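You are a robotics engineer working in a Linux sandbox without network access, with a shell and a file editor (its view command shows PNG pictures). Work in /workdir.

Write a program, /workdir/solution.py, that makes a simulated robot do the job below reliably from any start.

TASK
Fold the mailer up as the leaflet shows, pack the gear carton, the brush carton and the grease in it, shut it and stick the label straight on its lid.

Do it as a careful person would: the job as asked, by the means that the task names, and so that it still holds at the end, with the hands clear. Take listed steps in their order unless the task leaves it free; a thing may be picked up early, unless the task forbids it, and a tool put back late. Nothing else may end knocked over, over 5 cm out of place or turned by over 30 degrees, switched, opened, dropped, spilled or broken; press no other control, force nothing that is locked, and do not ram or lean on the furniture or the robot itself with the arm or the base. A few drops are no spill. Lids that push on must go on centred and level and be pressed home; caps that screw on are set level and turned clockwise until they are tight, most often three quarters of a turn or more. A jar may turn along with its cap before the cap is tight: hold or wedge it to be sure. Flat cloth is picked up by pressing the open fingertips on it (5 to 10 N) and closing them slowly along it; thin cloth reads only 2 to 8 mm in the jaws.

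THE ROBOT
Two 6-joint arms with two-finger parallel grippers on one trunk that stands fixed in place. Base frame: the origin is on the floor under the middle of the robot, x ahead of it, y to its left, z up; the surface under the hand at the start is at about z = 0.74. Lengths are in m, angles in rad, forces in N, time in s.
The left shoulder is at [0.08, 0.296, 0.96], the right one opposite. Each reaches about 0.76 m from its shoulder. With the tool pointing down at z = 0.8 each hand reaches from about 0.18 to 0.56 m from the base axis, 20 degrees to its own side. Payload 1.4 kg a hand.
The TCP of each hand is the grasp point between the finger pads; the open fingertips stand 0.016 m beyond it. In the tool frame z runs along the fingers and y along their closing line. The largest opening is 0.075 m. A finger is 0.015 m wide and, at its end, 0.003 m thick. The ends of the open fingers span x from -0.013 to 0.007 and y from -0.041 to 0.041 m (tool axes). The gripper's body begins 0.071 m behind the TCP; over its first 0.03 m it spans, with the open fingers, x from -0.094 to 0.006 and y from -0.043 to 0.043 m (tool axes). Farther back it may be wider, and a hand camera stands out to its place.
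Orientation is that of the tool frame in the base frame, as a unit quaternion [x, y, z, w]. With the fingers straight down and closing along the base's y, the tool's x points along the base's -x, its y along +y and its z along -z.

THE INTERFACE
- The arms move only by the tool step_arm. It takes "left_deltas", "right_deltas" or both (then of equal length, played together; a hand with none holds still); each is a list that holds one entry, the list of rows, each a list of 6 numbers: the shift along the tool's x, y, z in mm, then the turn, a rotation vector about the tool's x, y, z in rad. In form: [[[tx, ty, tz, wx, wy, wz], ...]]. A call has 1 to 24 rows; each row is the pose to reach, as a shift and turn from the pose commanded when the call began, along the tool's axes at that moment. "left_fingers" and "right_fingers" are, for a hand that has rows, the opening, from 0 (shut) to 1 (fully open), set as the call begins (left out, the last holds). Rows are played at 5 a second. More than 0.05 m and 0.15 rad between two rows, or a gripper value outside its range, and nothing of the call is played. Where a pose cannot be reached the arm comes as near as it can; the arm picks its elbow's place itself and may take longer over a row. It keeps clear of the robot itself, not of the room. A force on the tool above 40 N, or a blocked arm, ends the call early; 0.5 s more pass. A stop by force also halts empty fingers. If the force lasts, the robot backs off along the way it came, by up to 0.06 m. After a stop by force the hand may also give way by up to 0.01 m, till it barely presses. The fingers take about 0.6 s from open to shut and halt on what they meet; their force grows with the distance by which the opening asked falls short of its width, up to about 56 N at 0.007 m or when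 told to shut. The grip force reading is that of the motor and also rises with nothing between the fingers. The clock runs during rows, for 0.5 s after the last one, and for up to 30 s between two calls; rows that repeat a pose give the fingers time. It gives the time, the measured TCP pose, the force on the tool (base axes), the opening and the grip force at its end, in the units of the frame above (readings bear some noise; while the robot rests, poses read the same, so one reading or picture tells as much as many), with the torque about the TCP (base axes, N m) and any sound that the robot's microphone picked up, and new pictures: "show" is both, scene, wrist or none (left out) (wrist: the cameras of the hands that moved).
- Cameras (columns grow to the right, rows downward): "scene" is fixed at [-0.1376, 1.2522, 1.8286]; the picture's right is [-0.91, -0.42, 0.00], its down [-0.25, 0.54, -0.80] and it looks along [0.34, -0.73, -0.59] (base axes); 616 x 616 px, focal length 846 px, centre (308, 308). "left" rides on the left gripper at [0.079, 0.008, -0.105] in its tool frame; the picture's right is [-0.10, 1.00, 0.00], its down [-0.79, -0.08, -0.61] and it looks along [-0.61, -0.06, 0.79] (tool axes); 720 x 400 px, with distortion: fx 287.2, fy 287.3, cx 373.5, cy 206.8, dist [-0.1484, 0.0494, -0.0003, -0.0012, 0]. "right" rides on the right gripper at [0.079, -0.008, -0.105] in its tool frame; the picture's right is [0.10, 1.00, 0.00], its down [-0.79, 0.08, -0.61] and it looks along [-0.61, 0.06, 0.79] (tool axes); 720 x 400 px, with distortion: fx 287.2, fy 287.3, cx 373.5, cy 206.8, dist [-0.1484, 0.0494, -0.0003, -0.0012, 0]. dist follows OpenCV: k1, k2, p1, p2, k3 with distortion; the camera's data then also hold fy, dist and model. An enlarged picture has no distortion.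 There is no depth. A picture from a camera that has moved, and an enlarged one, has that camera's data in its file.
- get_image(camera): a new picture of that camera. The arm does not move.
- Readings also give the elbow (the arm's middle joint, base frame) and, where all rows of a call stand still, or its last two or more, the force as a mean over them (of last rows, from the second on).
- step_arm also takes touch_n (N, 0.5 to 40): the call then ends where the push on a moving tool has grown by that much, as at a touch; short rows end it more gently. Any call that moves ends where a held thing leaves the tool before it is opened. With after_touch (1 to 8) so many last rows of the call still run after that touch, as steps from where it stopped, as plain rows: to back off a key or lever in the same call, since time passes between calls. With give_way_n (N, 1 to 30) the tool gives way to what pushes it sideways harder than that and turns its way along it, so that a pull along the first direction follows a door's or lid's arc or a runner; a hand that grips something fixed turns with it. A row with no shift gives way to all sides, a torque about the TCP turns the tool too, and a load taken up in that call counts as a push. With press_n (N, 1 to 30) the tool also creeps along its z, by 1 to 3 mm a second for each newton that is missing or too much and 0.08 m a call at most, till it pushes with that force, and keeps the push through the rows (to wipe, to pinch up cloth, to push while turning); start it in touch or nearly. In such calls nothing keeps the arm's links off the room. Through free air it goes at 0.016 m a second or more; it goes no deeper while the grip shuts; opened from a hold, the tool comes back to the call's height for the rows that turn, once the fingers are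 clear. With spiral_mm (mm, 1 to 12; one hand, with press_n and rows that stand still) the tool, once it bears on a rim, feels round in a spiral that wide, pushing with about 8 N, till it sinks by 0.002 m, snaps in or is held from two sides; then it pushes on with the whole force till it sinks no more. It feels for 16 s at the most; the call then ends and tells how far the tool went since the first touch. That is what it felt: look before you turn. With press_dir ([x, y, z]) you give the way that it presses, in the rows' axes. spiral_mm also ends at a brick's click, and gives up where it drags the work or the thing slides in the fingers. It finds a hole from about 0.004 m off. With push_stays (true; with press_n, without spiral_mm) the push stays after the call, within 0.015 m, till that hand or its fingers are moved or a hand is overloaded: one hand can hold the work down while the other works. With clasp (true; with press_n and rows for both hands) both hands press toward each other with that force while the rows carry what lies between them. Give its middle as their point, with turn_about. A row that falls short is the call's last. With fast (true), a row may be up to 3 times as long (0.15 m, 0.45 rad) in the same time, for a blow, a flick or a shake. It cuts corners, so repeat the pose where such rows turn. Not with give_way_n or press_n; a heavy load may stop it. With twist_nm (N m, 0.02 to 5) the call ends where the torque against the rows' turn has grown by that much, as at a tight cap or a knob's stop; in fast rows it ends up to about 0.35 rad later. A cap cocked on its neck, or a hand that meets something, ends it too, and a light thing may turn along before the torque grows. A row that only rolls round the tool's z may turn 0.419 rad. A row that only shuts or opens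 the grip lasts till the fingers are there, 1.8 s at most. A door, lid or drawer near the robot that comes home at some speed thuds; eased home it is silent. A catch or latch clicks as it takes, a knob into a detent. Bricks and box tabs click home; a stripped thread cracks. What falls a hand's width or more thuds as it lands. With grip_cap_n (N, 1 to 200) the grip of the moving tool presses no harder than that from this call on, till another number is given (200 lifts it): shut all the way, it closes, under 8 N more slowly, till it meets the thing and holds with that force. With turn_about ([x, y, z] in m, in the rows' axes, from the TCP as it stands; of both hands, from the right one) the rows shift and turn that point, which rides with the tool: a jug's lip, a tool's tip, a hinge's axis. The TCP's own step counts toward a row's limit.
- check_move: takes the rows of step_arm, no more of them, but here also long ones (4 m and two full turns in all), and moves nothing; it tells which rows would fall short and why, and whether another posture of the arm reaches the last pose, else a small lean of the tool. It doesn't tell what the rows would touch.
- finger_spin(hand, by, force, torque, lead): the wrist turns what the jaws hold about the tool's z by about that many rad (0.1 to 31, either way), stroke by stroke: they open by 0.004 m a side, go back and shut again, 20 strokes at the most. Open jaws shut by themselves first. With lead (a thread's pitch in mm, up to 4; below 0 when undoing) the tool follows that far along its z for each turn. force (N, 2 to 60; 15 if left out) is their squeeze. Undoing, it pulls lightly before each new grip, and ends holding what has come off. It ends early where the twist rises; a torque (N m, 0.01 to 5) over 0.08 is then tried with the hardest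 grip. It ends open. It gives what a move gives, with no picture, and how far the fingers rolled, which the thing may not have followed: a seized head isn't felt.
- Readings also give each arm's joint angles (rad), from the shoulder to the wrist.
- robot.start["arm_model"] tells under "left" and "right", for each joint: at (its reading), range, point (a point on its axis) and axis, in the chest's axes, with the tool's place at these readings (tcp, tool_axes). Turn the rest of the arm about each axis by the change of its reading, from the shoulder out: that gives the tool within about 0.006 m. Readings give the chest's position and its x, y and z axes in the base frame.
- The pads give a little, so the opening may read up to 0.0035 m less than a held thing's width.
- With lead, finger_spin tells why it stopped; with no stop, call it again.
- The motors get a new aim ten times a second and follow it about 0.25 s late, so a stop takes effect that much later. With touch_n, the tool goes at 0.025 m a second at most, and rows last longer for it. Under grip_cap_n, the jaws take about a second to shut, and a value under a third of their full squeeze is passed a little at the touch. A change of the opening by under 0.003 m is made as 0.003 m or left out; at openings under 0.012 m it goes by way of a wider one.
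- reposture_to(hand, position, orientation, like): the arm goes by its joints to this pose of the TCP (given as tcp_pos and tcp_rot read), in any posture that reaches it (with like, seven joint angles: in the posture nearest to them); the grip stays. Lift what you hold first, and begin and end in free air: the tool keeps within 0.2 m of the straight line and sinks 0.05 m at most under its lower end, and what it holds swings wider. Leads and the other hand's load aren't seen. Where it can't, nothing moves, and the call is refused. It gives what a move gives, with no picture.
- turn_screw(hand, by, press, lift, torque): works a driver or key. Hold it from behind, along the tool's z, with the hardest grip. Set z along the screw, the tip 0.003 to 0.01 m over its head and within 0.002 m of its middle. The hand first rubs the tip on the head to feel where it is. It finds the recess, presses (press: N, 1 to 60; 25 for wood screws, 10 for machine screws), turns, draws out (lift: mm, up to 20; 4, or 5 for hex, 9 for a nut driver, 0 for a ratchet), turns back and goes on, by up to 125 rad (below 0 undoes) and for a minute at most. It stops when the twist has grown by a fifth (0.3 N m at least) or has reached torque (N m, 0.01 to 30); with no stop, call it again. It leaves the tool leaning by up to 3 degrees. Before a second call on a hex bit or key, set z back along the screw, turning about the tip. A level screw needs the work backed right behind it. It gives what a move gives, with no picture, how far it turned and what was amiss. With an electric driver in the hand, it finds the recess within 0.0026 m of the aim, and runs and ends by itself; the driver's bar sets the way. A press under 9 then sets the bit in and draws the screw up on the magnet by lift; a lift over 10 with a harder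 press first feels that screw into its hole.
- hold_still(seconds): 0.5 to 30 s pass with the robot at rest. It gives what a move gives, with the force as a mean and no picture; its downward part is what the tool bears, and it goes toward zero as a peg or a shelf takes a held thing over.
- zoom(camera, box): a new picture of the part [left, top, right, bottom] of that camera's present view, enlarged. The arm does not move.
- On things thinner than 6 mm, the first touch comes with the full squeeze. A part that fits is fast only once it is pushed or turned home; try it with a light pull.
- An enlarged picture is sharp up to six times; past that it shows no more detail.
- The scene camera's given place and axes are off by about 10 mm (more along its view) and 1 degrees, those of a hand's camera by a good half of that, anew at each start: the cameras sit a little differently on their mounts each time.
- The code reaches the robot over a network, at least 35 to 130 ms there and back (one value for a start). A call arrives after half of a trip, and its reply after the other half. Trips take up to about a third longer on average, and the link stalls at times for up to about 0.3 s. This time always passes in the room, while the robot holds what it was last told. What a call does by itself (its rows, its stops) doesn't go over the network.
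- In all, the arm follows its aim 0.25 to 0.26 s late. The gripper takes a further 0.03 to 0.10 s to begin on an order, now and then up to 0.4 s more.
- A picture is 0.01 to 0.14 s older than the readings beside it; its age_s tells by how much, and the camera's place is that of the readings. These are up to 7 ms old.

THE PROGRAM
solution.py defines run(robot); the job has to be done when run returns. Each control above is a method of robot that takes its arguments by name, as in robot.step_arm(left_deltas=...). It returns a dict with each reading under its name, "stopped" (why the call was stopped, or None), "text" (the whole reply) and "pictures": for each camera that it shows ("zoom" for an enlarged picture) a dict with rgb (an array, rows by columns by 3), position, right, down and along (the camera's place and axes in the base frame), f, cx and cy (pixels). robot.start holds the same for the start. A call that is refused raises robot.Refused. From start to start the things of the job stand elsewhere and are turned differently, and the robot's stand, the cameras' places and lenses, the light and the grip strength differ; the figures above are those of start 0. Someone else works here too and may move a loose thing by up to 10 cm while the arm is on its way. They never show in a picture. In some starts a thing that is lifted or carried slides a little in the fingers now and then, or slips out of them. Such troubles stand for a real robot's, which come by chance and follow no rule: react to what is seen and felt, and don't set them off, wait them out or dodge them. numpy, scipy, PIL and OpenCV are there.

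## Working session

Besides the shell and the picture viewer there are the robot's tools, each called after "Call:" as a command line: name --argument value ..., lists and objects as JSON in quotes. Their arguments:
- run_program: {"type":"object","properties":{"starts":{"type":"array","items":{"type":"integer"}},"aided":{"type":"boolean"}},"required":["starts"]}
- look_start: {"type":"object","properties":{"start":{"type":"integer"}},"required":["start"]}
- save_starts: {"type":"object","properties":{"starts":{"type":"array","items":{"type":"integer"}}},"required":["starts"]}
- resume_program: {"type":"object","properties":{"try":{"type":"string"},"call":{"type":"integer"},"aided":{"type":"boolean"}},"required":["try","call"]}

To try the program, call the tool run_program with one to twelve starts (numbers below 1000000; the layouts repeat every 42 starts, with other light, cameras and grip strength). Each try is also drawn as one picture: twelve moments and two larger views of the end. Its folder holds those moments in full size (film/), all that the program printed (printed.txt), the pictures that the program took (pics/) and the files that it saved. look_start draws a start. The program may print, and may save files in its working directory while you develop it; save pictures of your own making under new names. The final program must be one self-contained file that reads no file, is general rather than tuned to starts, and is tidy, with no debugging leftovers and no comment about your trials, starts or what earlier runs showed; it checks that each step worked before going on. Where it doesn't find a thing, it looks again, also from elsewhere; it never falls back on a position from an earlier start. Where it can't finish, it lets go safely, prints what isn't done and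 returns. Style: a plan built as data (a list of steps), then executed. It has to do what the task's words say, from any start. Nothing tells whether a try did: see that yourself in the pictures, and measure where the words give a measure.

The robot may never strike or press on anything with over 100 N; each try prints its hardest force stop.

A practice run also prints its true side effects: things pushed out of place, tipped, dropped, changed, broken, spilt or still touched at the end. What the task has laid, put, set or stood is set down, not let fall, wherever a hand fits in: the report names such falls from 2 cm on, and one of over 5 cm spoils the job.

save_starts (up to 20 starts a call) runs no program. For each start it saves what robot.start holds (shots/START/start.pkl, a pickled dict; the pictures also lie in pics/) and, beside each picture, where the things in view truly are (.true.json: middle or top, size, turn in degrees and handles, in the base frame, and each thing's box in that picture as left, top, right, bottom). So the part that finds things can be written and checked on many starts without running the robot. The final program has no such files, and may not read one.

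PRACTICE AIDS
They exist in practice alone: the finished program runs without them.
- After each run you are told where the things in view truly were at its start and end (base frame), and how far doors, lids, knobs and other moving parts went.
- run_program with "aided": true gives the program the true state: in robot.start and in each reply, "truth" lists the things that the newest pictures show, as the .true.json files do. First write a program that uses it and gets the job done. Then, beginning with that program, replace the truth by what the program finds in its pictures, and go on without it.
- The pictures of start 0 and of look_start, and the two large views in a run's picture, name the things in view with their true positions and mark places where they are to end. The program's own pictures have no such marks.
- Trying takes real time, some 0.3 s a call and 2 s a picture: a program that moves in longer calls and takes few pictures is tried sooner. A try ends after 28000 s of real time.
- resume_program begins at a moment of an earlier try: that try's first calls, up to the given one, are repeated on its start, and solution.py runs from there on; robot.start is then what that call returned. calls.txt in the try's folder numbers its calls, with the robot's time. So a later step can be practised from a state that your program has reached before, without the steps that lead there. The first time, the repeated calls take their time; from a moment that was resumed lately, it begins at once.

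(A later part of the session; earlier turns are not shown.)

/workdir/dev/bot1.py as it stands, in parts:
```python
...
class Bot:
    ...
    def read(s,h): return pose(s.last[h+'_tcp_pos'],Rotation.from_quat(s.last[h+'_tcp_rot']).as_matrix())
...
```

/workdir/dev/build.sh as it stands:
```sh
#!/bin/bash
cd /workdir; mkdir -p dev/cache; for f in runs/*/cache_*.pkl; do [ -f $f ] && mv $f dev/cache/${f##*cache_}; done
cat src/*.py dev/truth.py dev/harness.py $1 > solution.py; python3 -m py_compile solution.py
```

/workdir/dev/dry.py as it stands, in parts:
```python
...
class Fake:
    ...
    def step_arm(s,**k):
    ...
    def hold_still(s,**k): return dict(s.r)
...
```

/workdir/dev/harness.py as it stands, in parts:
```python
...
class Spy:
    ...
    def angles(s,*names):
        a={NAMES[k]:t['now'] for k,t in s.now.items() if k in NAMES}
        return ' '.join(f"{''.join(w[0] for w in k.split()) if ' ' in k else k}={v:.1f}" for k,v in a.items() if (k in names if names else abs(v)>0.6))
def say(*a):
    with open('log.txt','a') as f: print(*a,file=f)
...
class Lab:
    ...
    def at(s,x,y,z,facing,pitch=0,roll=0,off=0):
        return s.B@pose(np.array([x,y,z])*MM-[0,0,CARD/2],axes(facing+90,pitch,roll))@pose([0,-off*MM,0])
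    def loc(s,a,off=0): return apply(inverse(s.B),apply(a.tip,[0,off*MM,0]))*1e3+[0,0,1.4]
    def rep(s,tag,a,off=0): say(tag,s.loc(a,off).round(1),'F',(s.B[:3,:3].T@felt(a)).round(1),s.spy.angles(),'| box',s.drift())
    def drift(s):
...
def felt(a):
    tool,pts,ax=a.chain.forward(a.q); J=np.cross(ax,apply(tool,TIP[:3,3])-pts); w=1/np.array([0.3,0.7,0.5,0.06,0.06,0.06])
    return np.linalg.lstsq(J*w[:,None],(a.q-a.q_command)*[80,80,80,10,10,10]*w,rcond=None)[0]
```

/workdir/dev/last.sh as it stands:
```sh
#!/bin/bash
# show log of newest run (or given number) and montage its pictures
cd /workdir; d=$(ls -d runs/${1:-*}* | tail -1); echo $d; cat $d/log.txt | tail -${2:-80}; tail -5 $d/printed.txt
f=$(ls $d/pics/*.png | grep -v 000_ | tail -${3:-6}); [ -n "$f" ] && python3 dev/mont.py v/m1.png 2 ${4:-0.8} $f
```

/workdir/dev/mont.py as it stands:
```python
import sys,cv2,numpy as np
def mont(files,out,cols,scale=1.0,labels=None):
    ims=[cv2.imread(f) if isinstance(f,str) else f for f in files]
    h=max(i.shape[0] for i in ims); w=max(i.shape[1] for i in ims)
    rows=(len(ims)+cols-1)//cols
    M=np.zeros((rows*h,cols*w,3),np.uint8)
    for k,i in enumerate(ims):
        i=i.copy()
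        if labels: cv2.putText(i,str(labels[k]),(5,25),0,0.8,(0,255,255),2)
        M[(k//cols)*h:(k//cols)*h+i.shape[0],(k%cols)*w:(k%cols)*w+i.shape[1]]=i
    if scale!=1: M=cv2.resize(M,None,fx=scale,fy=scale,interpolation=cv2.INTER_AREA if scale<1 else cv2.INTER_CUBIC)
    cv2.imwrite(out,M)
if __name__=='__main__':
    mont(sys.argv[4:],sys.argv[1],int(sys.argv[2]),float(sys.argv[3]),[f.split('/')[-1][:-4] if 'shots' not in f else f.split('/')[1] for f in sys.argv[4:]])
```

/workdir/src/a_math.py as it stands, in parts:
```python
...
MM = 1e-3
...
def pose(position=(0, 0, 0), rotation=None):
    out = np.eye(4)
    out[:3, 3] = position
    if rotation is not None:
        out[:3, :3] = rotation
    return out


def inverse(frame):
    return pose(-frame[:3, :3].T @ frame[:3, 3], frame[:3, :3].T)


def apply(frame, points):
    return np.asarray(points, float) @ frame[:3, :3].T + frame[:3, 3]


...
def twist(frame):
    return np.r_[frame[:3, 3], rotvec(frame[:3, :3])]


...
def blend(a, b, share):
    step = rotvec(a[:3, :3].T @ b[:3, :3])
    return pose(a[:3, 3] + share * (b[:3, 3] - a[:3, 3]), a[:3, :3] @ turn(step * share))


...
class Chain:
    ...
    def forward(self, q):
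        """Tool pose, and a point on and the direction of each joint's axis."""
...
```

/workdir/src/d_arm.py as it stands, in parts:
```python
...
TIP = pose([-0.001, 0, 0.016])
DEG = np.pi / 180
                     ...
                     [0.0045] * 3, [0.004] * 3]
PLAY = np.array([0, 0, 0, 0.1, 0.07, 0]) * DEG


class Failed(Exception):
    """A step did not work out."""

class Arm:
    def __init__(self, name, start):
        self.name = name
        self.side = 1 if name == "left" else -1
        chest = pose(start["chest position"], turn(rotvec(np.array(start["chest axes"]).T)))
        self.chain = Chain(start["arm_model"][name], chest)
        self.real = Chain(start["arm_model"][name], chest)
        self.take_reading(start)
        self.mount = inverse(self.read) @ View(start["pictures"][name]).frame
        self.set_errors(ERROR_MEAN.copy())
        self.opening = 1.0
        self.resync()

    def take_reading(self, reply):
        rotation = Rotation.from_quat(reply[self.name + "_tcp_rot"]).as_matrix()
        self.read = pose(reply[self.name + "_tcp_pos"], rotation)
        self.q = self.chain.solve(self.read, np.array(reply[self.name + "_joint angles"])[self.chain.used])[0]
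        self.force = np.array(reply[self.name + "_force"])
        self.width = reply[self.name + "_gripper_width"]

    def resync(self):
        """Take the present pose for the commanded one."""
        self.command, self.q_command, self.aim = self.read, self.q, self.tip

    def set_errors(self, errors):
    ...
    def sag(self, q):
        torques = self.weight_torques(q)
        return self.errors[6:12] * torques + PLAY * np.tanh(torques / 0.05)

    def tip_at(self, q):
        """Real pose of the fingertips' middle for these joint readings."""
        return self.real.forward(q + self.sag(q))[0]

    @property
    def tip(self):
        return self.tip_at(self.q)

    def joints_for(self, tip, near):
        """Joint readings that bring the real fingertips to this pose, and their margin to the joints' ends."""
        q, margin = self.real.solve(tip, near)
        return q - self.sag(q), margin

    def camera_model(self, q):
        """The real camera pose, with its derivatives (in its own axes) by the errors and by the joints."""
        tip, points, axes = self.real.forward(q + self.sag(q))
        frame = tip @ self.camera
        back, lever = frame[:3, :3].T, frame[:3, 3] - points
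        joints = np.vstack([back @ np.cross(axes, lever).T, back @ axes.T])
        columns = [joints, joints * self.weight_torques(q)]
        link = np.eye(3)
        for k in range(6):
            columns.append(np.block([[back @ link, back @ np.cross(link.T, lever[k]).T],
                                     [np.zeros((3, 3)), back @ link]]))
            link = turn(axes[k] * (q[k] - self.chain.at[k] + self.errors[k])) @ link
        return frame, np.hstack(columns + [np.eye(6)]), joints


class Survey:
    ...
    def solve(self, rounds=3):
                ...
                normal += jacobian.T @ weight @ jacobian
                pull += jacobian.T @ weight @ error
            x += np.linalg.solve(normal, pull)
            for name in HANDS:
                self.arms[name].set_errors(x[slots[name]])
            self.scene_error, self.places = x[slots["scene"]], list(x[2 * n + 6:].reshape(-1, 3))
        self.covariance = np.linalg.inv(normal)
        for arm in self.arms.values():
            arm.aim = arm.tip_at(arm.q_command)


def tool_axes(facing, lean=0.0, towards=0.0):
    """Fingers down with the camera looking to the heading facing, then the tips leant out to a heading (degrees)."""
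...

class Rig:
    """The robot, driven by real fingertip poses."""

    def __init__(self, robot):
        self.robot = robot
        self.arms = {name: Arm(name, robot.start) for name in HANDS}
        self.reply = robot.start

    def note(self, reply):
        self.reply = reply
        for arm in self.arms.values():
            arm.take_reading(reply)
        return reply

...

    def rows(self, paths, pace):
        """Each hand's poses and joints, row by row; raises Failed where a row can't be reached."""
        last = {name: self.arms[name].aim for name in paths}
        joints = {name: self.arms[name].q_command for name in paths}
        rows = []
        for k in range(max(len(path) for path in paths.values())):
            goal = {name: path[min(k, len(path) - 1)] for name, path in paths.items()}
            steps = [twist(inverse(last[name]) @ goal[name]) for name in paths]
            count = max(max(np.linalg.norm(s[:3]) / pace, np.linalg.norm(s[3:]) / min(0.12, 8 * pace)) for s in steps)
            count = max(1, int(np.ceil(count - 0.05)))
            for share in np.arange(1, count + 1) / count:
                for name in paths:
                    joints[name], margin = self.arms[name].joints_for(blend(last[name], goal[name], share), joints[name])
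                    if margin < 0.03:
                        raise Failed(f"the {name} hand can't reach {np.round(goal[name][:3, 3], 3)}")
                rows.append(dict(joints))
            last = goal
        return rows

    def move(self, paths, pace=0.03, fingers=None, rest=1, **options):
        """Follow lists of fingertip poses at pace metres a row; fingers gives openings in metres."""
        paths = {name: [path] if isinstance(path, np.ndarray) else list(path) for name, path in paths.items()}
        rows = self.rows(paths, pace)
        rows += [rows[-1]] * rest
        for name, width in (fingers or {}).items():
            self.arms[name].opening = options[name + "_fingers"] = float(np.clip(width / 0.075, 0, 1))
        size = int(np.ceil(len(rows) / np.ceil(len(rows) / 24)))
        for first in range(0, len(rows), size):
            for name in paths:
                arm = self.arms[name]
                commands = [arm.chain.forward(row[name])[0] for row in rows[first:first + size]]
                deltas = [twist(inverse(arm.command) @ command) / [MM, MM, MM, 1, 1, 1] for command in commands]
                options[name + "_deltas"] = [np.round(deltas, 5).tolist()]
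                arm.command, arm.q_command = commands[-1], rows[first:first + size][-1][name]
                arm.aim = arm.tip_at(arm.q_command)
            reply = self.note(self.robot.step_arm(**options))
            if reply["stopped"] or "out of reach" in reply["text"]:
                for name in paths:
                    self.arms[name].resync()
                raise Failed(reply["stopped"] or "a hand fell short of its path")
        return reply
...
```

View /workdir/v/m1.png

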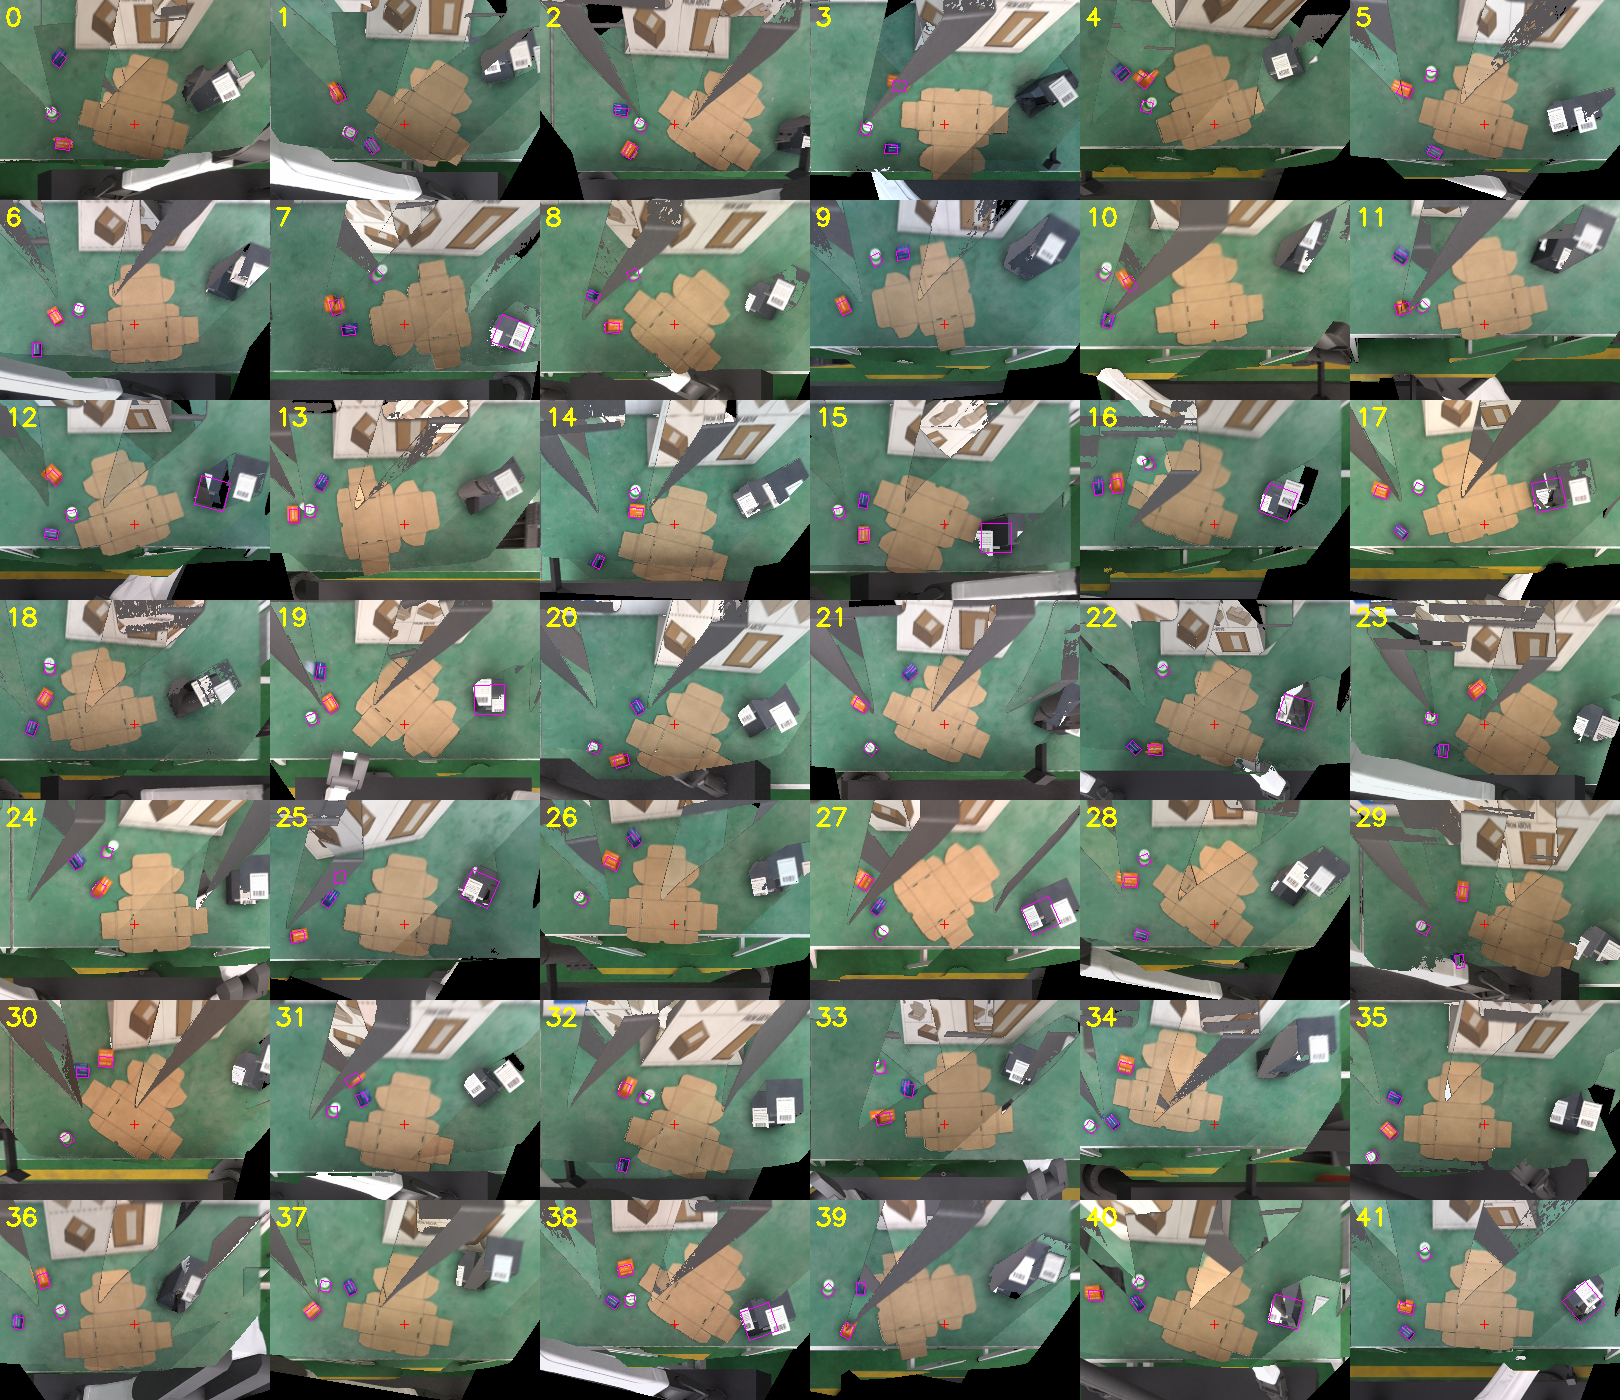

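```bash
cd /workdir && python3 - <<'EOF'
s=open('src/d_arm.py').read()
s=s.replace('''PLAY = np.array([0, 0, 0, 0.1, 0.07, 0]) * DEG
''','''PLAY = np.array([0, 0, 0, 0.1, 0.07, 0]) * DEG
STIFFNESS = np.array([80.0, 80, 80, 10, 10, 10])
FRICTION = np.array([0.13, 0.23, 0.18, 0.1, 0.25, 0.18]) * DEG
NO_PUSH = np.zeros(3)
''')
s=s.replace('''        self.force = np.array(reply[self.name + "_force"])
''','')
s=s.replace('''        self.command, self.q_command, self.aim = self.read, self.q, self.tip
''','''        self.command, self.q_command, self.q_aim, self.lead = self.read, self.q, self.q, np.zeros(6)
        self.aim, self.push = self.tip, NO_PUSH
''')
s=s.replace('''    @property
    def tip(self):
        return self.tip_at(self.q)
''','''    @property
    def strain(self):
        """The joints' torques against what the hand touches."""
        return STIFFNESS * (self.q_command - self.lead - self.q)

    @property
    def tip(self):
        return self.tip_at(self.q - self.errors[6:12] * self.strain)

    def levers(self, q):
        """Joint torques for each newton at the fingertips."""
        tool, points, axes = self.chain.forward(q)
        return np.cross(axes, apply(tool, TIP[:3, 3]) - points)

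    @property
    def force(self):
        """The force with which the fingertips push, from the joints' give."""
        weights = 1 / (STIFFNESS * FRICTION.clip(0.2 * DEG))
        return np.linalg.lstsq(self.levers(self.q) * weights[:, None], self.strain * weights, rcond=None)[0]
''')
s=s.replace("arm.aim = arm.tip_at(arm.q_command)\n\n\ndef tool_axes","arm.aim = arm.tip_at(arm.q_aim)\n\n\ndef tool_axes")
i=s.index('    def rows(self, paths, pace):')
s=s[:i]+'''    def rows(self, paths, pace):
        """Each hand's joints and push, row by row; raises Failed where a row can't be reached."""
        paths = {name: waypoints(path) for name, path in paths.items()}
        last = {name: (self.arms[name].aim, self.arms[name].push) for name in paths}
        joints = {name: self.arms[name].q_aim for name in paths}
        rows = []
        for k in range(max(len(path) for path in paths.values())):
            goal = {name: path[min(k, len(path) - 1)] for name, path in paths.items()}
            count = 1
            for name in paths:
                step = twist(inverse(last[name][0]) @ goal[name][0])
                needs = (np.linalg.norm(step[:3]) / pace, np.linalg.norm(step[3:]) / min(0.11, 10 * pace),
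                         np.linalg.norm(goal[name][1] - last[name][1]) / 2.5)
                count = max(count, int(np.ceil(max(needs) - 0.05)))
            for share in np.arange(1, count + 1) / count:
                row = {}
                for name in paths:
                    (a, push_a), (b, push_b) = last[name], goal[name]
                    joints[name], margin = self.arms[name].joints_for(blend(a, b, share), joints[name])
                    if margin < 0.03:
                        raise Failed(f"the {name} hand can't reach {np.round(b[:3, 3], 3)}")
                    row[name] = joints[name], push_a + share * (push_b - push_a)
                rows.append(row)
            last = goal
        return rows

    def move(self, paths, pace=0.03, fingers=None, rest=1, **options):
        """Follow lists of fingertip poses, each with a push if need be, at pace metres a row."""
        rows = self.rows(paths, pace)
        rows += [rows[-1]] * rest
        for name, width in (fingers or {}).items():
            options[name + "_fingers"] = float(np.clip(width / 0.075, 0, 1))
        size = int(np.ceil(len(rows) / np.ceil(len(rows) / 24)))
        for first in range(0, len(rows), size):
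            for name in paths:
                arm = self.arms[name]
                origin = inverse(arm.command)
                deltas = [twist(origin @ arm.order(*row[name])) for row in rows[first:first + size]]
                options[name + "_deltas"] = [np.round(np.array(deltas) / [MM, MM, MM, 1, 1, 1], 5).tolist()]
            reply = self.note(self.robot.step_arm(**options))
            if reply["stopped"] or "out of reach" in reply["text"]:
                for name in paths:
                    self.arms[name].resync()
                raise Failed(reply["stopped"] or "a hand fell short of its path")
        return reply

    def wait(self, seconds):
        self.note(self.robot.hold_still(seconds=seconds))

    def settle(self, name, target, within=0.7 * MM, tries=4):
        """Bring a free hand onto the target in spite of the joints' friction."""
        arm = self.arms[name]
        for _ in range(tries):
            miss = target[:3, 3] - arm.tip[:3, 3]
            if np.linalg.norm(miss) < within:
                break
            self.move({name: pose(arm.aim[:3, 3] + miss, target[:3, :3])}, 0.004)
'''
s=s.replace('''    def camera_model(self, q):''','''    def order(self, q, push):
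        """The tool pose to command next, leading the joints by their friction and by their give under the push."""
        self.lead = np.clip(self.lead + 2 * (q - self.q_aim), -FRICTION, FRICTION)
        self.q_aim, self.aim, self.push = q, self.tip_at(q), push
        self.q_command = q + self.lead + (1 / STIFFNESS + self.errors[6:12]) * (self.levers(q) @ push)
        self.command = self.chain.forward(self.q_command)[0]
        return self.command

    def camera_model(self, q):''')
s=s.replace('''class Rig:''','''def waypoints(path):
    """A path as a list of (pose, push)."""
    return [point if isinstance(point, tuple) else (point, NO_PUSH)
            for point in (path if isinstance(path, list) else [path])]


class Rig:''')
s=s.replace("        self.opening = 1.0\n","")
open('src/d_arm.py','w').write(s)
h=open('dev/harness.py').read()
h=h[:h.index('JL=[]')]
h=h.replace("(s.B[:3,:3].T@felt(a)).round(1)","(s.B[:3,:3].T@a.force).round(1)")
h=h.replace("    def loc(s,a,off=0)","    def F(s,*f): return s.B[:3,:3]@np.array(f,float)\n    def loc(s,a,off=0)")
open('dev/harness.py','w').write(h)
EOF
cat > dev/e1.py <<'EOF'

def run(robot):
    X=Lab(robot); spy,rig,L,R,at,F=X.spy,X.rig,X.L,X.R,X.at,X.F
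    hold=lambda z: at(-45,45,z,-90,35)
    rig.move({'left':[hold(80),hold(10)]},fingers={'left':0.07})
    rig.move({'left':[hold(3),(hold(3),F(0,0,-18))]},0.006); X.rep('hold',L)
    W=20
    tip=lambda y,z,roll=-15: at(25,y,z,90,25,roll,W/2)
    rig.move({'right':[tip(-125,80),tip(-125,10)]},fingers={'right':W*MM}); rig.move({'right':[tip(-121,1),(tip(-121,1),F(0,0,-1.5))]},0.005); X.rep('arrive',R,W/2)
    arc=lambda a,r,roll=-15,h=0: tip(-56.5-r*np.cos(a*DEG)-h*np.sin(a*DEG),1.4+r*np.sin(a*DEG)-h*np.cos(a*DEG),roll)
    f=lambda a,n,t: F(0,n*np.cos(a*DEG)+t*np.sin(a*DEG),-n*np.sin(a*DEG)+t*np.cos(a*DEG))
    def rep(tag):
        X.rep(tag,R,W/2); a=spy.now.get('mailer front wall',{'now':0})['now']; p=X.loc(R,W/2)-[0,-56.5,1.4]; g=X.B[:3,:3].T@R.force
        say('      moment',round(p[2]*g[1]-p[1]*g[2]))
    rig.move({'right':[(arc(0,56,h=0.4),F(0,0,-1)),(arc(0,56,h=0.4),f(0,6,0))]},0.003); rep('push')
    for a in (5,10,15,20,30,40,50,60):
        rig.move({'right':(arc(a,56,h=0.4),f(a,6,min(2,a/5)))},0.003); rep(a)
    rig.move({'right':[arc(60,57),arc(45,58),arc(10,64)]},0.006); rep('off')
    rig.move({'right':[arc(10,64)]},0.01,fingers={'right':0}); W=0
    A=lambda a,t=0: (arc(a,47,-15 if a<100 else -5,3),f(a,0,t))
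    rig.move({'right':[arc(12,57),arc(30,52),arc(50,52),A(70,2)]},0.006); rep(70)
    for a in (90,110,130): rig.move({'right':[A(a-10,2),A(a,2)]},0.008); rep(a)
    for dwell in (0,3,10,30,30):
        if dwell: rig.move({'right':[A(a,1) for a in range(60,130,10)]+[A(130,2)]},0.012); rig.wait(dwell); rep(f'dwell {dwell}')
        if dwell==3:
            for a in (115,100,85): rig.move({'right':A(a,(a-70)/30)},0.008); rep(a)
        rig.move({'right':[A(a) for a in range(130 if dwell!=3 else 80,49,-10)]},0.012); say('   released',spy.angles())
    # reverse
    rig.move({'right':[arc(50,75),arc(80,80),arc(110,75,0),arc(115,50,0)]},0.015); rep('behind')
    last=115
    for low in (60,45,25,5):
        rig.move({'right':[(arc(a,50,0,-4),f(a,0,-1.5 if a<65 else 0)) for a in list(range(last,low,-10))+[low]]},0.01); rep(f'rev {low}')
        rig.move({'right':[arc(a,50,0,-4) for a in range(low,101,10)]},0.012); last=100; say('   released',spy.angles())
EOF
dev/build.sh dev/e1.py && python3 dev/dry.py 25
```

```text
dry ok: calls 41 pics 1 t 84
```

Call:
run_program --starts '[25]' --aided true

```text
start 25: the program ran to its end; ended at 292 s after 103 calls; force stops 0; side effects: sp box is still touched; sp box back is still touched; picture: runs/021_start25/film.png
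truly, at the start (base frame, m): mailer middle [0.378, 0.029, 0.741], turned -98.0 degrees; gear carton middle [0.332, 0.429, 0.75], turned 99.0 degrees; mailer inside top [0.382, 0.028, 0.743], turned -98.0 degrees; brush carton middle [0.478, 0.304, 0.749], turned 145.0 degrees; grease middle [0.57, 0.261, 0.75], turned 3.0 degrees; label middle [0.486, -0.283, 0.815], turned -114.0 degrees; label feeder middle [0.525, -0.3, 0.777], turned -114.0 degrees; mailer right inner wall middle [0.351, -0.156, 0.741], turned to 0.0 degrees (shut 90.0, open 0.0); mailer right wall top middle [0.356, -0.124, 0.741], turned to 0.0 degrees (shut 90.0, open 0.0); mailer right outer wall middle [0.361, -0.092, 0.741], turned to -0.0 degrees (shut 90.0, open 0.0); mailer right front ear middle [0.278, -0.072, 0.741], turned to -0.0 degrees (shut 90.0, open 0.0); mailer right back ear middle [0.445, -0.097, 0.741], turned to 0.0 degrees (shut 90.0, open 0.0); mailer left inner wall middle [0.405, 0.214, 0.741], turned to 0.0 degrees (shut 90.0, open 0.0); mailer right lid wing middle [0.532, -0.098, 0.741], turned to 0.0 degrees (shut 90.0, open 0.0)
truly, at the end (base frame, m): mailer middle [0.378, 0.029, 0.741], turned -98.0 degrees; gear carton middle [0.332, 0.429, 0.75], turned 99.0 degrees; mailer inside top [0.382, 0.028, 0.743], turned -98.0 degrees; brush carton middle [0.478, 0.304, 0.749], turned 145.0 degrees; grease middle [0.57, 0.261, 0.75], turned 3.0 degrees; label middle [0.486, -0.283, 0.815], turned -114.0 degrees; mailer back wall middle [0.463, 0.017, 0.741], turned to 0.0 degrees (shut 90.0, open 0.0); mailer left back ear middle [0.478, 0.131, 0.742], turned to 0.1 degrees (shut 90.0, open 0.0); mailer left outer wall middle [0.396, 0.15, 0.742], turned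 to 0.0 degrees (shut 90.0, open 0.0); mailer front wall middle [0.294, 0.041, 0.742], turned to 0.0 degrees (shut 90.0, open 0.0); mailer left wall top middle [0.401, 0.182, 0.742], turned to -0.0 degrees (shut 90.0, open 0.0); mailer right front ear middle [0.279, -0.072, 0.742], turned to -0.0 degrees (shut 90.0, open 0.0); mailer right outer wall middle [0.361, -0.092, 0.742], turned to 0.0 degrees (shut 90.0, open 0.0); mailer left lid wing middle [0.562, 0.107, 0.742], turned to 0.1 degrees (shut 90.0, open 0.0); mailer lid middle [0.546, 0.005, 0.741], turned to 0.0 degrees (shut 90.0, open 0.0); mailer left inner wall middle [0.405, 0.214, 0.742], turned to -0.0 degrees (shut 90.0, open 0.0)
truly, parts that move: mailer right inner wall turns from 90 (shut) to 0 (open) degrees: 0 at the start, 0 to 0 on the way, 0 at the end; mailer right wall top turns from 90 (shut) to 0 (open) degrees: 0 at the start, 0 to 0 on the way, -0 at the end; mailer right outer wall turns from 90 (shut) to 0 (open) degrees: -0 at the start, -0 to -0 on the way, 0 at the end; mailer right front ear turns from 90 (shut) to 0 (open) degrees: -0 at the start, -0 to -0 on the way, -0 at the end; mailer right back ear turns from 90 (shut) to 0 (open) degrees: 0 at the start, 0 to 0 on the way, 0 at the end; mailer left inner wall turns from 90 (shut) to 0 (open) degrees: 0 at the start, 0 to 0 on the way, -0 at the end; mailer right lid wing turns from 90 (shut) to 0 (open) degrees: 0 at the start, 0 to 0 on the way, 0 at the end; mailer left front ear turns from 90 (shut) to 0 (open) degrees: -0 at the start, -0 to -0 on the way, 0 at the end
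```

```bash
cd /workdir && dev/last.sh
```

```text
runs/021_start25
hold [-45.4  44.    4.2] F [  0.1   0.  -18.6]  | box [ 4.5 -1.2 -0.3]
arrive [  26.1 -121.3    1.8] F [-0.7  0.7 -3.1]  | box [ 4.5 -1.4 -0.4]
push [  20.8 -112.9    3.5] F [ 0.1  6.5 -1. ]  | box [ 4.4 -1.3 -0.3]
      moment -41
5 [ 17.9 -79.8  21.2] F [-0.6  1.7 -1. ]  | box [ 4.3 -1.3 -0.4]
      moment 10
10 [ 14.2 -74.   29.4] F [-0.   0.5 -0. ]  | box [ 4.3 -1.3 -0.4]
      moment 14
15 [ 13.7 -73.7  33.2] F [0.6 0.  0.5]  | box [ 4.3 -1.3 -0.4]
      moment 10
20 [ 17.6 -72.7  35.4] F [0.2 0.1 0.3]  | box [ 4.3 -1.3 -0.4]
      moment 8
30 [ 21.5 -71.4  41.6] F [-0.2  0.5 -0.7]  | box [ 4.3 -1.3 -0.4]
      moment 11
40 [ 26.4 -69.4  44.7] F [ 0.2 -0.1  0.1]  | box [ 4.3 -1.3 -0.4]
      moment -4
50 [ 29.8 -66.5  46.7] F [ 0.  -0.1  0.1]  | box [ 4.3 -1.3 -0.4]
      moment -3
60 [ 31.5 -63.9  48.8] F [-0.1  0.3 -0.6]  | box [ 4.3 -1.3 -0.4]
      moment 11
off [  26.5 -119.6   12.3] F [0.  0.  0.1]  | box [ 4.4 -1.3 -0.3]
      moment 8
70 [ 23.3 -65.1  49.3] F [0.2 0.1 0.9]  | box [ 4.3 -1.3 -0.4]
      moment 11
90 [ 21.5 -47.5  54.8] F [ 0.3 -0.2  0.1]  | box [ 4.3 -1.3 -0.4]
      moment -10
110 [ 23.9 -31.6  49.2] F [0.1 0.  0. ]  | box [ 4.3 -1.3 -0.4]
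      moment 2
130 [ 25.  -20.1  39.7] F [ 0.   0.2 -0.4]  | box [ 4.3 -1.2 -0.3]
      moment 22
   released 
dwell 3 [ 24.9 -19.8  40.2] F [-0.2  0.2 -0.7]  | box [ 4.3 -1.3 -0.3]
      moment 34
115 [ 24.1 -30.2  44.6] F [0.  0.1 0.6]  | box [ 4.3 -1.4 -0.4]
      moment -13
100 [ 23.8 -44.1  49.1] F [-0.2 -0.   0.1]  | box [ 4.3 -1.4 -0.4]
      moment -1
85 [ 24.5 -60.7  49. ] F [ 0.2 -0.3  0.5]  | box [ 4.3 -1.4 -0.4]
      moment -11
   released 
dwell 10 [ 24.8 -20.2  40.3] F [ 0.2  0.1 -0.3]  | box [ 4.3 -1.3 -0.3]
      moment 14
   released 
dwell 30 [ 27.5 -19.3  39.3] F [-0.4  0.3 -0.7]  | box [ 4.4 -1.3 -0.3]
      moment 34
   released 
dwell 30 [ 25.6 -19.9  38.5] F [ 0.2 -0.1  0.4]  | box [ 4.4 -1.3 -0.3]
      moment -17
   released 
behind [ 23.1 -33.2  45.2] F [-0.1  0.1  0.1]  | box [ 4.4 -1.3 -0.3]
      moment 2
rev 60 [ 31.  -87.7  41.4] F [ 0.1 -0.3  0.6]  | box [ 4.4 -1.3 -0.3]
      moment 9
   released 
rev 45 [ 30.4 -97.7  36.3] F [-0.3 -0.2 -0.7]  | box [ 4.4 -1.3 -0.3]
      moment -35
   released 
rev 25 [  30.9 -104.9   21. ] F [-0.  -0.   0.1]  | box [ 4.4 -1.3 -0.3]
      moment 2
   released 
rev 5 [  30.1 -108.5    6.5] F [-0.5  0.  -1. ]  | box [ 4.4 -1.3 -0.3]
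      moment -53
   released 
```

```bash
cd /workdir && cat > dev/e1.py <<'EOF'

def run(robot):
    X=Lab(robot); spy,rig,L,R,at,F=X.spy,X.rig,X.L,X.R,X.at,X.F
    hold=lambda z: at(-45,45,z,-90,35)
    rig.move({'left':[hold(80),hold(10)]},fingers={'left':0.07})
    rig.move({'left':[hold(3),(hold(3),F(0,0,-18))]},0.006); X.rep('hold',L)
    W=20
    ang=lambda: spy.now.get('mailer front wall',{'now':-1})['now']
    first=True
    for pitch,roll,N,T in ((25,15,6,2),(0,15,6,2),(0,15,4,2),(0,5,6,2),(0,25,6,2),(0,15,9,2),(10,15,6,2),(0,0,6,2),(25,25,6,2),(25,5,6,2)):
        tip=lambda y,z: at(40,y,z,90,pitch,-roll,W/2)
        z0=6*np.sin(pitch*DEG)+2*np.sin(roll*DEG)
        rig.move({'right':[tip(-122,80 if first else 25),tip(-122,z0+3)]},fingers={'right':W*MM}); first=False
        rig.move({'right':[(tip(-120,z0),F(0,0,-3)),(tip(-114,z0),F(0,2,-3)),(tip(-114,z0),F(0,N,-3))]},0.003)
        out=[f'{pitch,roll,N,T} push',X.loc(R,W/2).round(1)[1:],(X.B[:3,:3].T@R.force).round(1)[1:]]
        for dz,t in ((0,0),(3,T/2),(7,T)):
            rig.move({'right':(tip(-114,z0+dz),F(0,N,t))},0.002); out+=['|',X.loc(R,W/2).round(1)[1:],(X.B[:3,:3].T@R.force).round(1)[1:],ang()]
            if X.loc(R,W/2)[1]>-105: break
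        say(*out)
        rig.move({'right':[tip(-114,15),tip(-122,25)]},0.01)
    X.rep('end',R)
EOF
dev/build.sh dev/e1.py && python3 dev/dry.py 25
```

```text
dry ok: calls 43 pics 0 t 74
```

Call:
run_program --starts '[25]' --aided true

```text
start 25: the program crashed; ended at 78 s after 47 calls; force stops 0; side effects: sp box is still touched; sp box front is still touched; sp box back is still touched; picture: runs/022_start25/film.png
truly, at the start (base frame, m): mailer middle [0.378, 0.029, 0.741], turned -98.0 degrees; gear carton middle [0.332, 0.429, 0.75], turned 99.0 degrees; mailer inside top [0.382, 0.028, 0.743], turned -98.0 degrees; brush carton middle [0.478, 0.304, 0.749], turned 145.0 degrees; grease middle [0.57, 0.261, 0.75], turned 3.0 degrees; label middle [0.486, -0.283, 0.815], turned -114.0 degrees; label feeder middle [0.525, -0.3, 0.777], turned -114.0 degrees; mailer right inner wall middle [0.351, -0.156, 0.741], turned to 0.0 degrees (shut 90.0, open 0.0); mailer right wall top middle [0.356, -0.124, 0.741], turned to 0.0 degrees (shut 90.0, open 0.0); mailer right outer wall middle [0.361, -0.092, 0.741], turned to -0.0 degrees (shut 90.0, open 0.0); mailer right front ear middle [0.278, -0.072, 0.741], turned to -0.0 degrees (shut 90.0, open 0.0); mailer right back ear middle [0.445, -0.097, 0.741], turned to 0.0 degrees (shut 90.0, open 0.0); mailer left inner wall middle [0.405, 0.214, 0.741], turned to 0.0 degrees (shut 90.0, open 0.0); mailer right lid wing middle [0.532, -0.098, 0.741], turned to 0.0 degrees (shut 90.0, open 0.0)
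truly, at the end (base frame, m): mailer middle [0.38, 0.028, 0.741], turned -97.0 degrees; gear carton middle [0.332, 0.429, 0.75], turned 99.0 degrees; mailer inside top [0.384, 0.027, 0.743], turned -97.0 degrees; brush carton middle [0.478, 0.304, 0.749], turned 145.0 degrees; grease middle [0.57, 0.261, 0.75], turned 3.0 degrees; label middle [0.486, -0.283, 0.815], turned -114.0 degrees; mailer front wall middle [0.296, 0.038, 0.742], turned to -0.0 degrees (shut 90.0, open 0.0); mailer back wall middle [0.465, 0.017, 0.741], turned to -0.0 degrees (shut 90.0, open 0.0); mailer left back ear middle [0.478, 0.131, 0.742], turned to 0.1 degrees (shut 90.0, open 0.0); mailer right front ear middle [0.283, -0.076, 0.742], turned to -0.0 degrees (shut 90.0, open 0.0); mailer left outer wall middle [0.396, 0.149, 0.742], turned to 0.0 degrees (shut 90.0, open 0.0); mailer left wall top middle [0.4, 0.181, 0.742], turned to -0.0 degrees (shut 90.0, open 0.0); mailer right outer wall middle [0.365, -0.094, 0.742], turned to 0.0 degrees (shut 90.0, open 0.0); mailer left lid wing middle [0.562, 0.109, 0.742], turned to 0.1 degrees (shut 90.0, open 0.0); mailer lid middle [0.549, 0.007, 0.742], turned to 0.0 degrees (shut 90.0, open 0.0); mailer left inner wall middle [0.404, 0.213, 0.742], turned to -0.0 degrees (shut 90.0, open 0.0)
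truly, parts that move: mailer right inner wall turns from 90 (shut) to 0 (open) degrees: 0 at the start, 0 to 0 on the way, 0 at the end; mailer right wall top turns from 90 (shut) to 0 (open) degrees: 0 at the start, 0 to 0 on the way, 0 at the end; mailer right outer wall turns from 90 (shut) to 0 (open) degrees: -0 at the start, -0 to 0.1 on the way, 0 at the end; mailer right front ear turns from 90 (shut) to 0 (open) degrees: -0 at the start, -0 to -0 on the way, -0 at the end; mailer right back ear turns from 90 (shut) to 0 (open) degrees: 0 at the start, 0 to 0 on the way, 0 at the end; mailer left inner wall turns from 90 (shut) to 0 (open) degrees: 0 at the start, 0 to 0 on the way, -0 at the end; mailer right lid wing turns from 90 (shut) to 0 (open) degrees: 0 at the start, 0 to 0 on the way, 0 at the end; mailer left front ear turns from 90 (shut) to 0 (open) degrees: -0 at the start, -0 to -0 on the way, 0 at the end
Traceback (most recent call last):
  File "solution.py", line 850, in run
    rig.move({'right':[(tip(-120,z0),F(0,0,-3)),(tip(-114,z0),F(0,2,-3)),(tip(-114,z0),F(0,N,-3))]},0.003)
    ~~~~~~~~^^^^^^^^^^^^^^^^^^^^^^^^^^^^^^^^^^^^^^^^^^^^^^^^^^^^^^^^^^^^^^^^^^^^^^^^^^^^^^^^^^^^^^^^^^^^^^
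  File "solution.py", line 618, in move
    raise Failed(reply["stopped"] or "a hand fell short of its path")
<run_path>.Failed: a hand fell short of its path
```

```bash
cd /workdir && dev/last.sh
```

```text
runs/022_start25
hold [-45.   44.3   4.3] F [  0.4   0.3 -18.9]  | box [ 4.5 -1.2 -0.3]
(25, 15, 6, 2) push [-112.8    1.7] [ 5.6 -2.4] | [-113.2    1.6] [5.8 0.7] 0.0 | [-113.4    4.2] [6.  1.4] 2.8 | [-113.1    7.9] [6.  2.3] 6.4
(0, 15, 6, 2) push [-111.9   -1. ] [ 5.6 -2.3] | [-111.9   -1.1] [5.5 0.8] 0.2 | [-111.4    3.3] [5.4 1.6] 5.0 | [-111.1    7.4] [5.5 2.2] 8.8
(0, 15, 4, 2) push [-111.6   -1. ] [ 3.2 -1.7] | [-111.6   -1.2] [3.2 1.4] 0.0 | [-111.6    3.3] [3.5 1.4] 4.4 | [-90.1  18.3] [0.1 0.3] 0.6
(0, 5, 6, 2) push [-111.8   -1.4] [ 5.6 -1.8] | [-111.7   -1.2] [5.6 1. ] 0.4 | [-111.5    2.7] [5.5 1.9] 4.2 | [-83.5  14.5] [0.6 1.7] 0.2
(0, 25, 6, 2) push [-111.4   -0.4] [ 5.3 -1.9] | [-111.2   -0.7] [4.7 1.6] -0.0 | [-111.     3.3] [5.2 1.8] 4.0 | [-85.9  23.8] [1.  0.2] 0.5
(0, 15, 9, 2) push [-111.8   -1.7] [ 8.4 -1.1] | [-111.3   -1.5] [8.2 1.8] 0.5 | [-110.8    3.6] [8.2 2.1] 5.5 | [-108.5    8.9] [8.  2.7] 10.5
(10, 15, 6, 2) push [-109.2    0. ] [ 4.9 -1.2] | [-109.7    0.6] [5.1 1. ] 0.8 | [-109.6    4.8] [5.2 1.2] 5.0 | [-83.2  24.3] [ 1.3 -0.1] 0.4
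   >> 47 right hand out of reach, approached as far as the arm can: row 6 (row 6: the arm would meet the other arm; short by 0.009 m and 0.035 rad)
    rig.move({'right':[(tip(-120,z0),F(0,0,-3)),(tip(-114,z0),F(0,2,-3)),(tip(-114,z0),F(0,N,-3))]},0.003)
    ~~~~~~~~^^^^^^^^^^^^^^^^^^^^^^^^^^^^^^^^^^^^^^^^^^^^^^^^^^^^^^^^^^^^^^^^^^^^^^^^^^^^^^^^^^^^^^^^^^^^^^
  File "solution.py", line 618, in move
    raise Failed(reply["stopped"] or "a hand fell short of its path")
<run_path>.Failed: a hand fell short of its path
```

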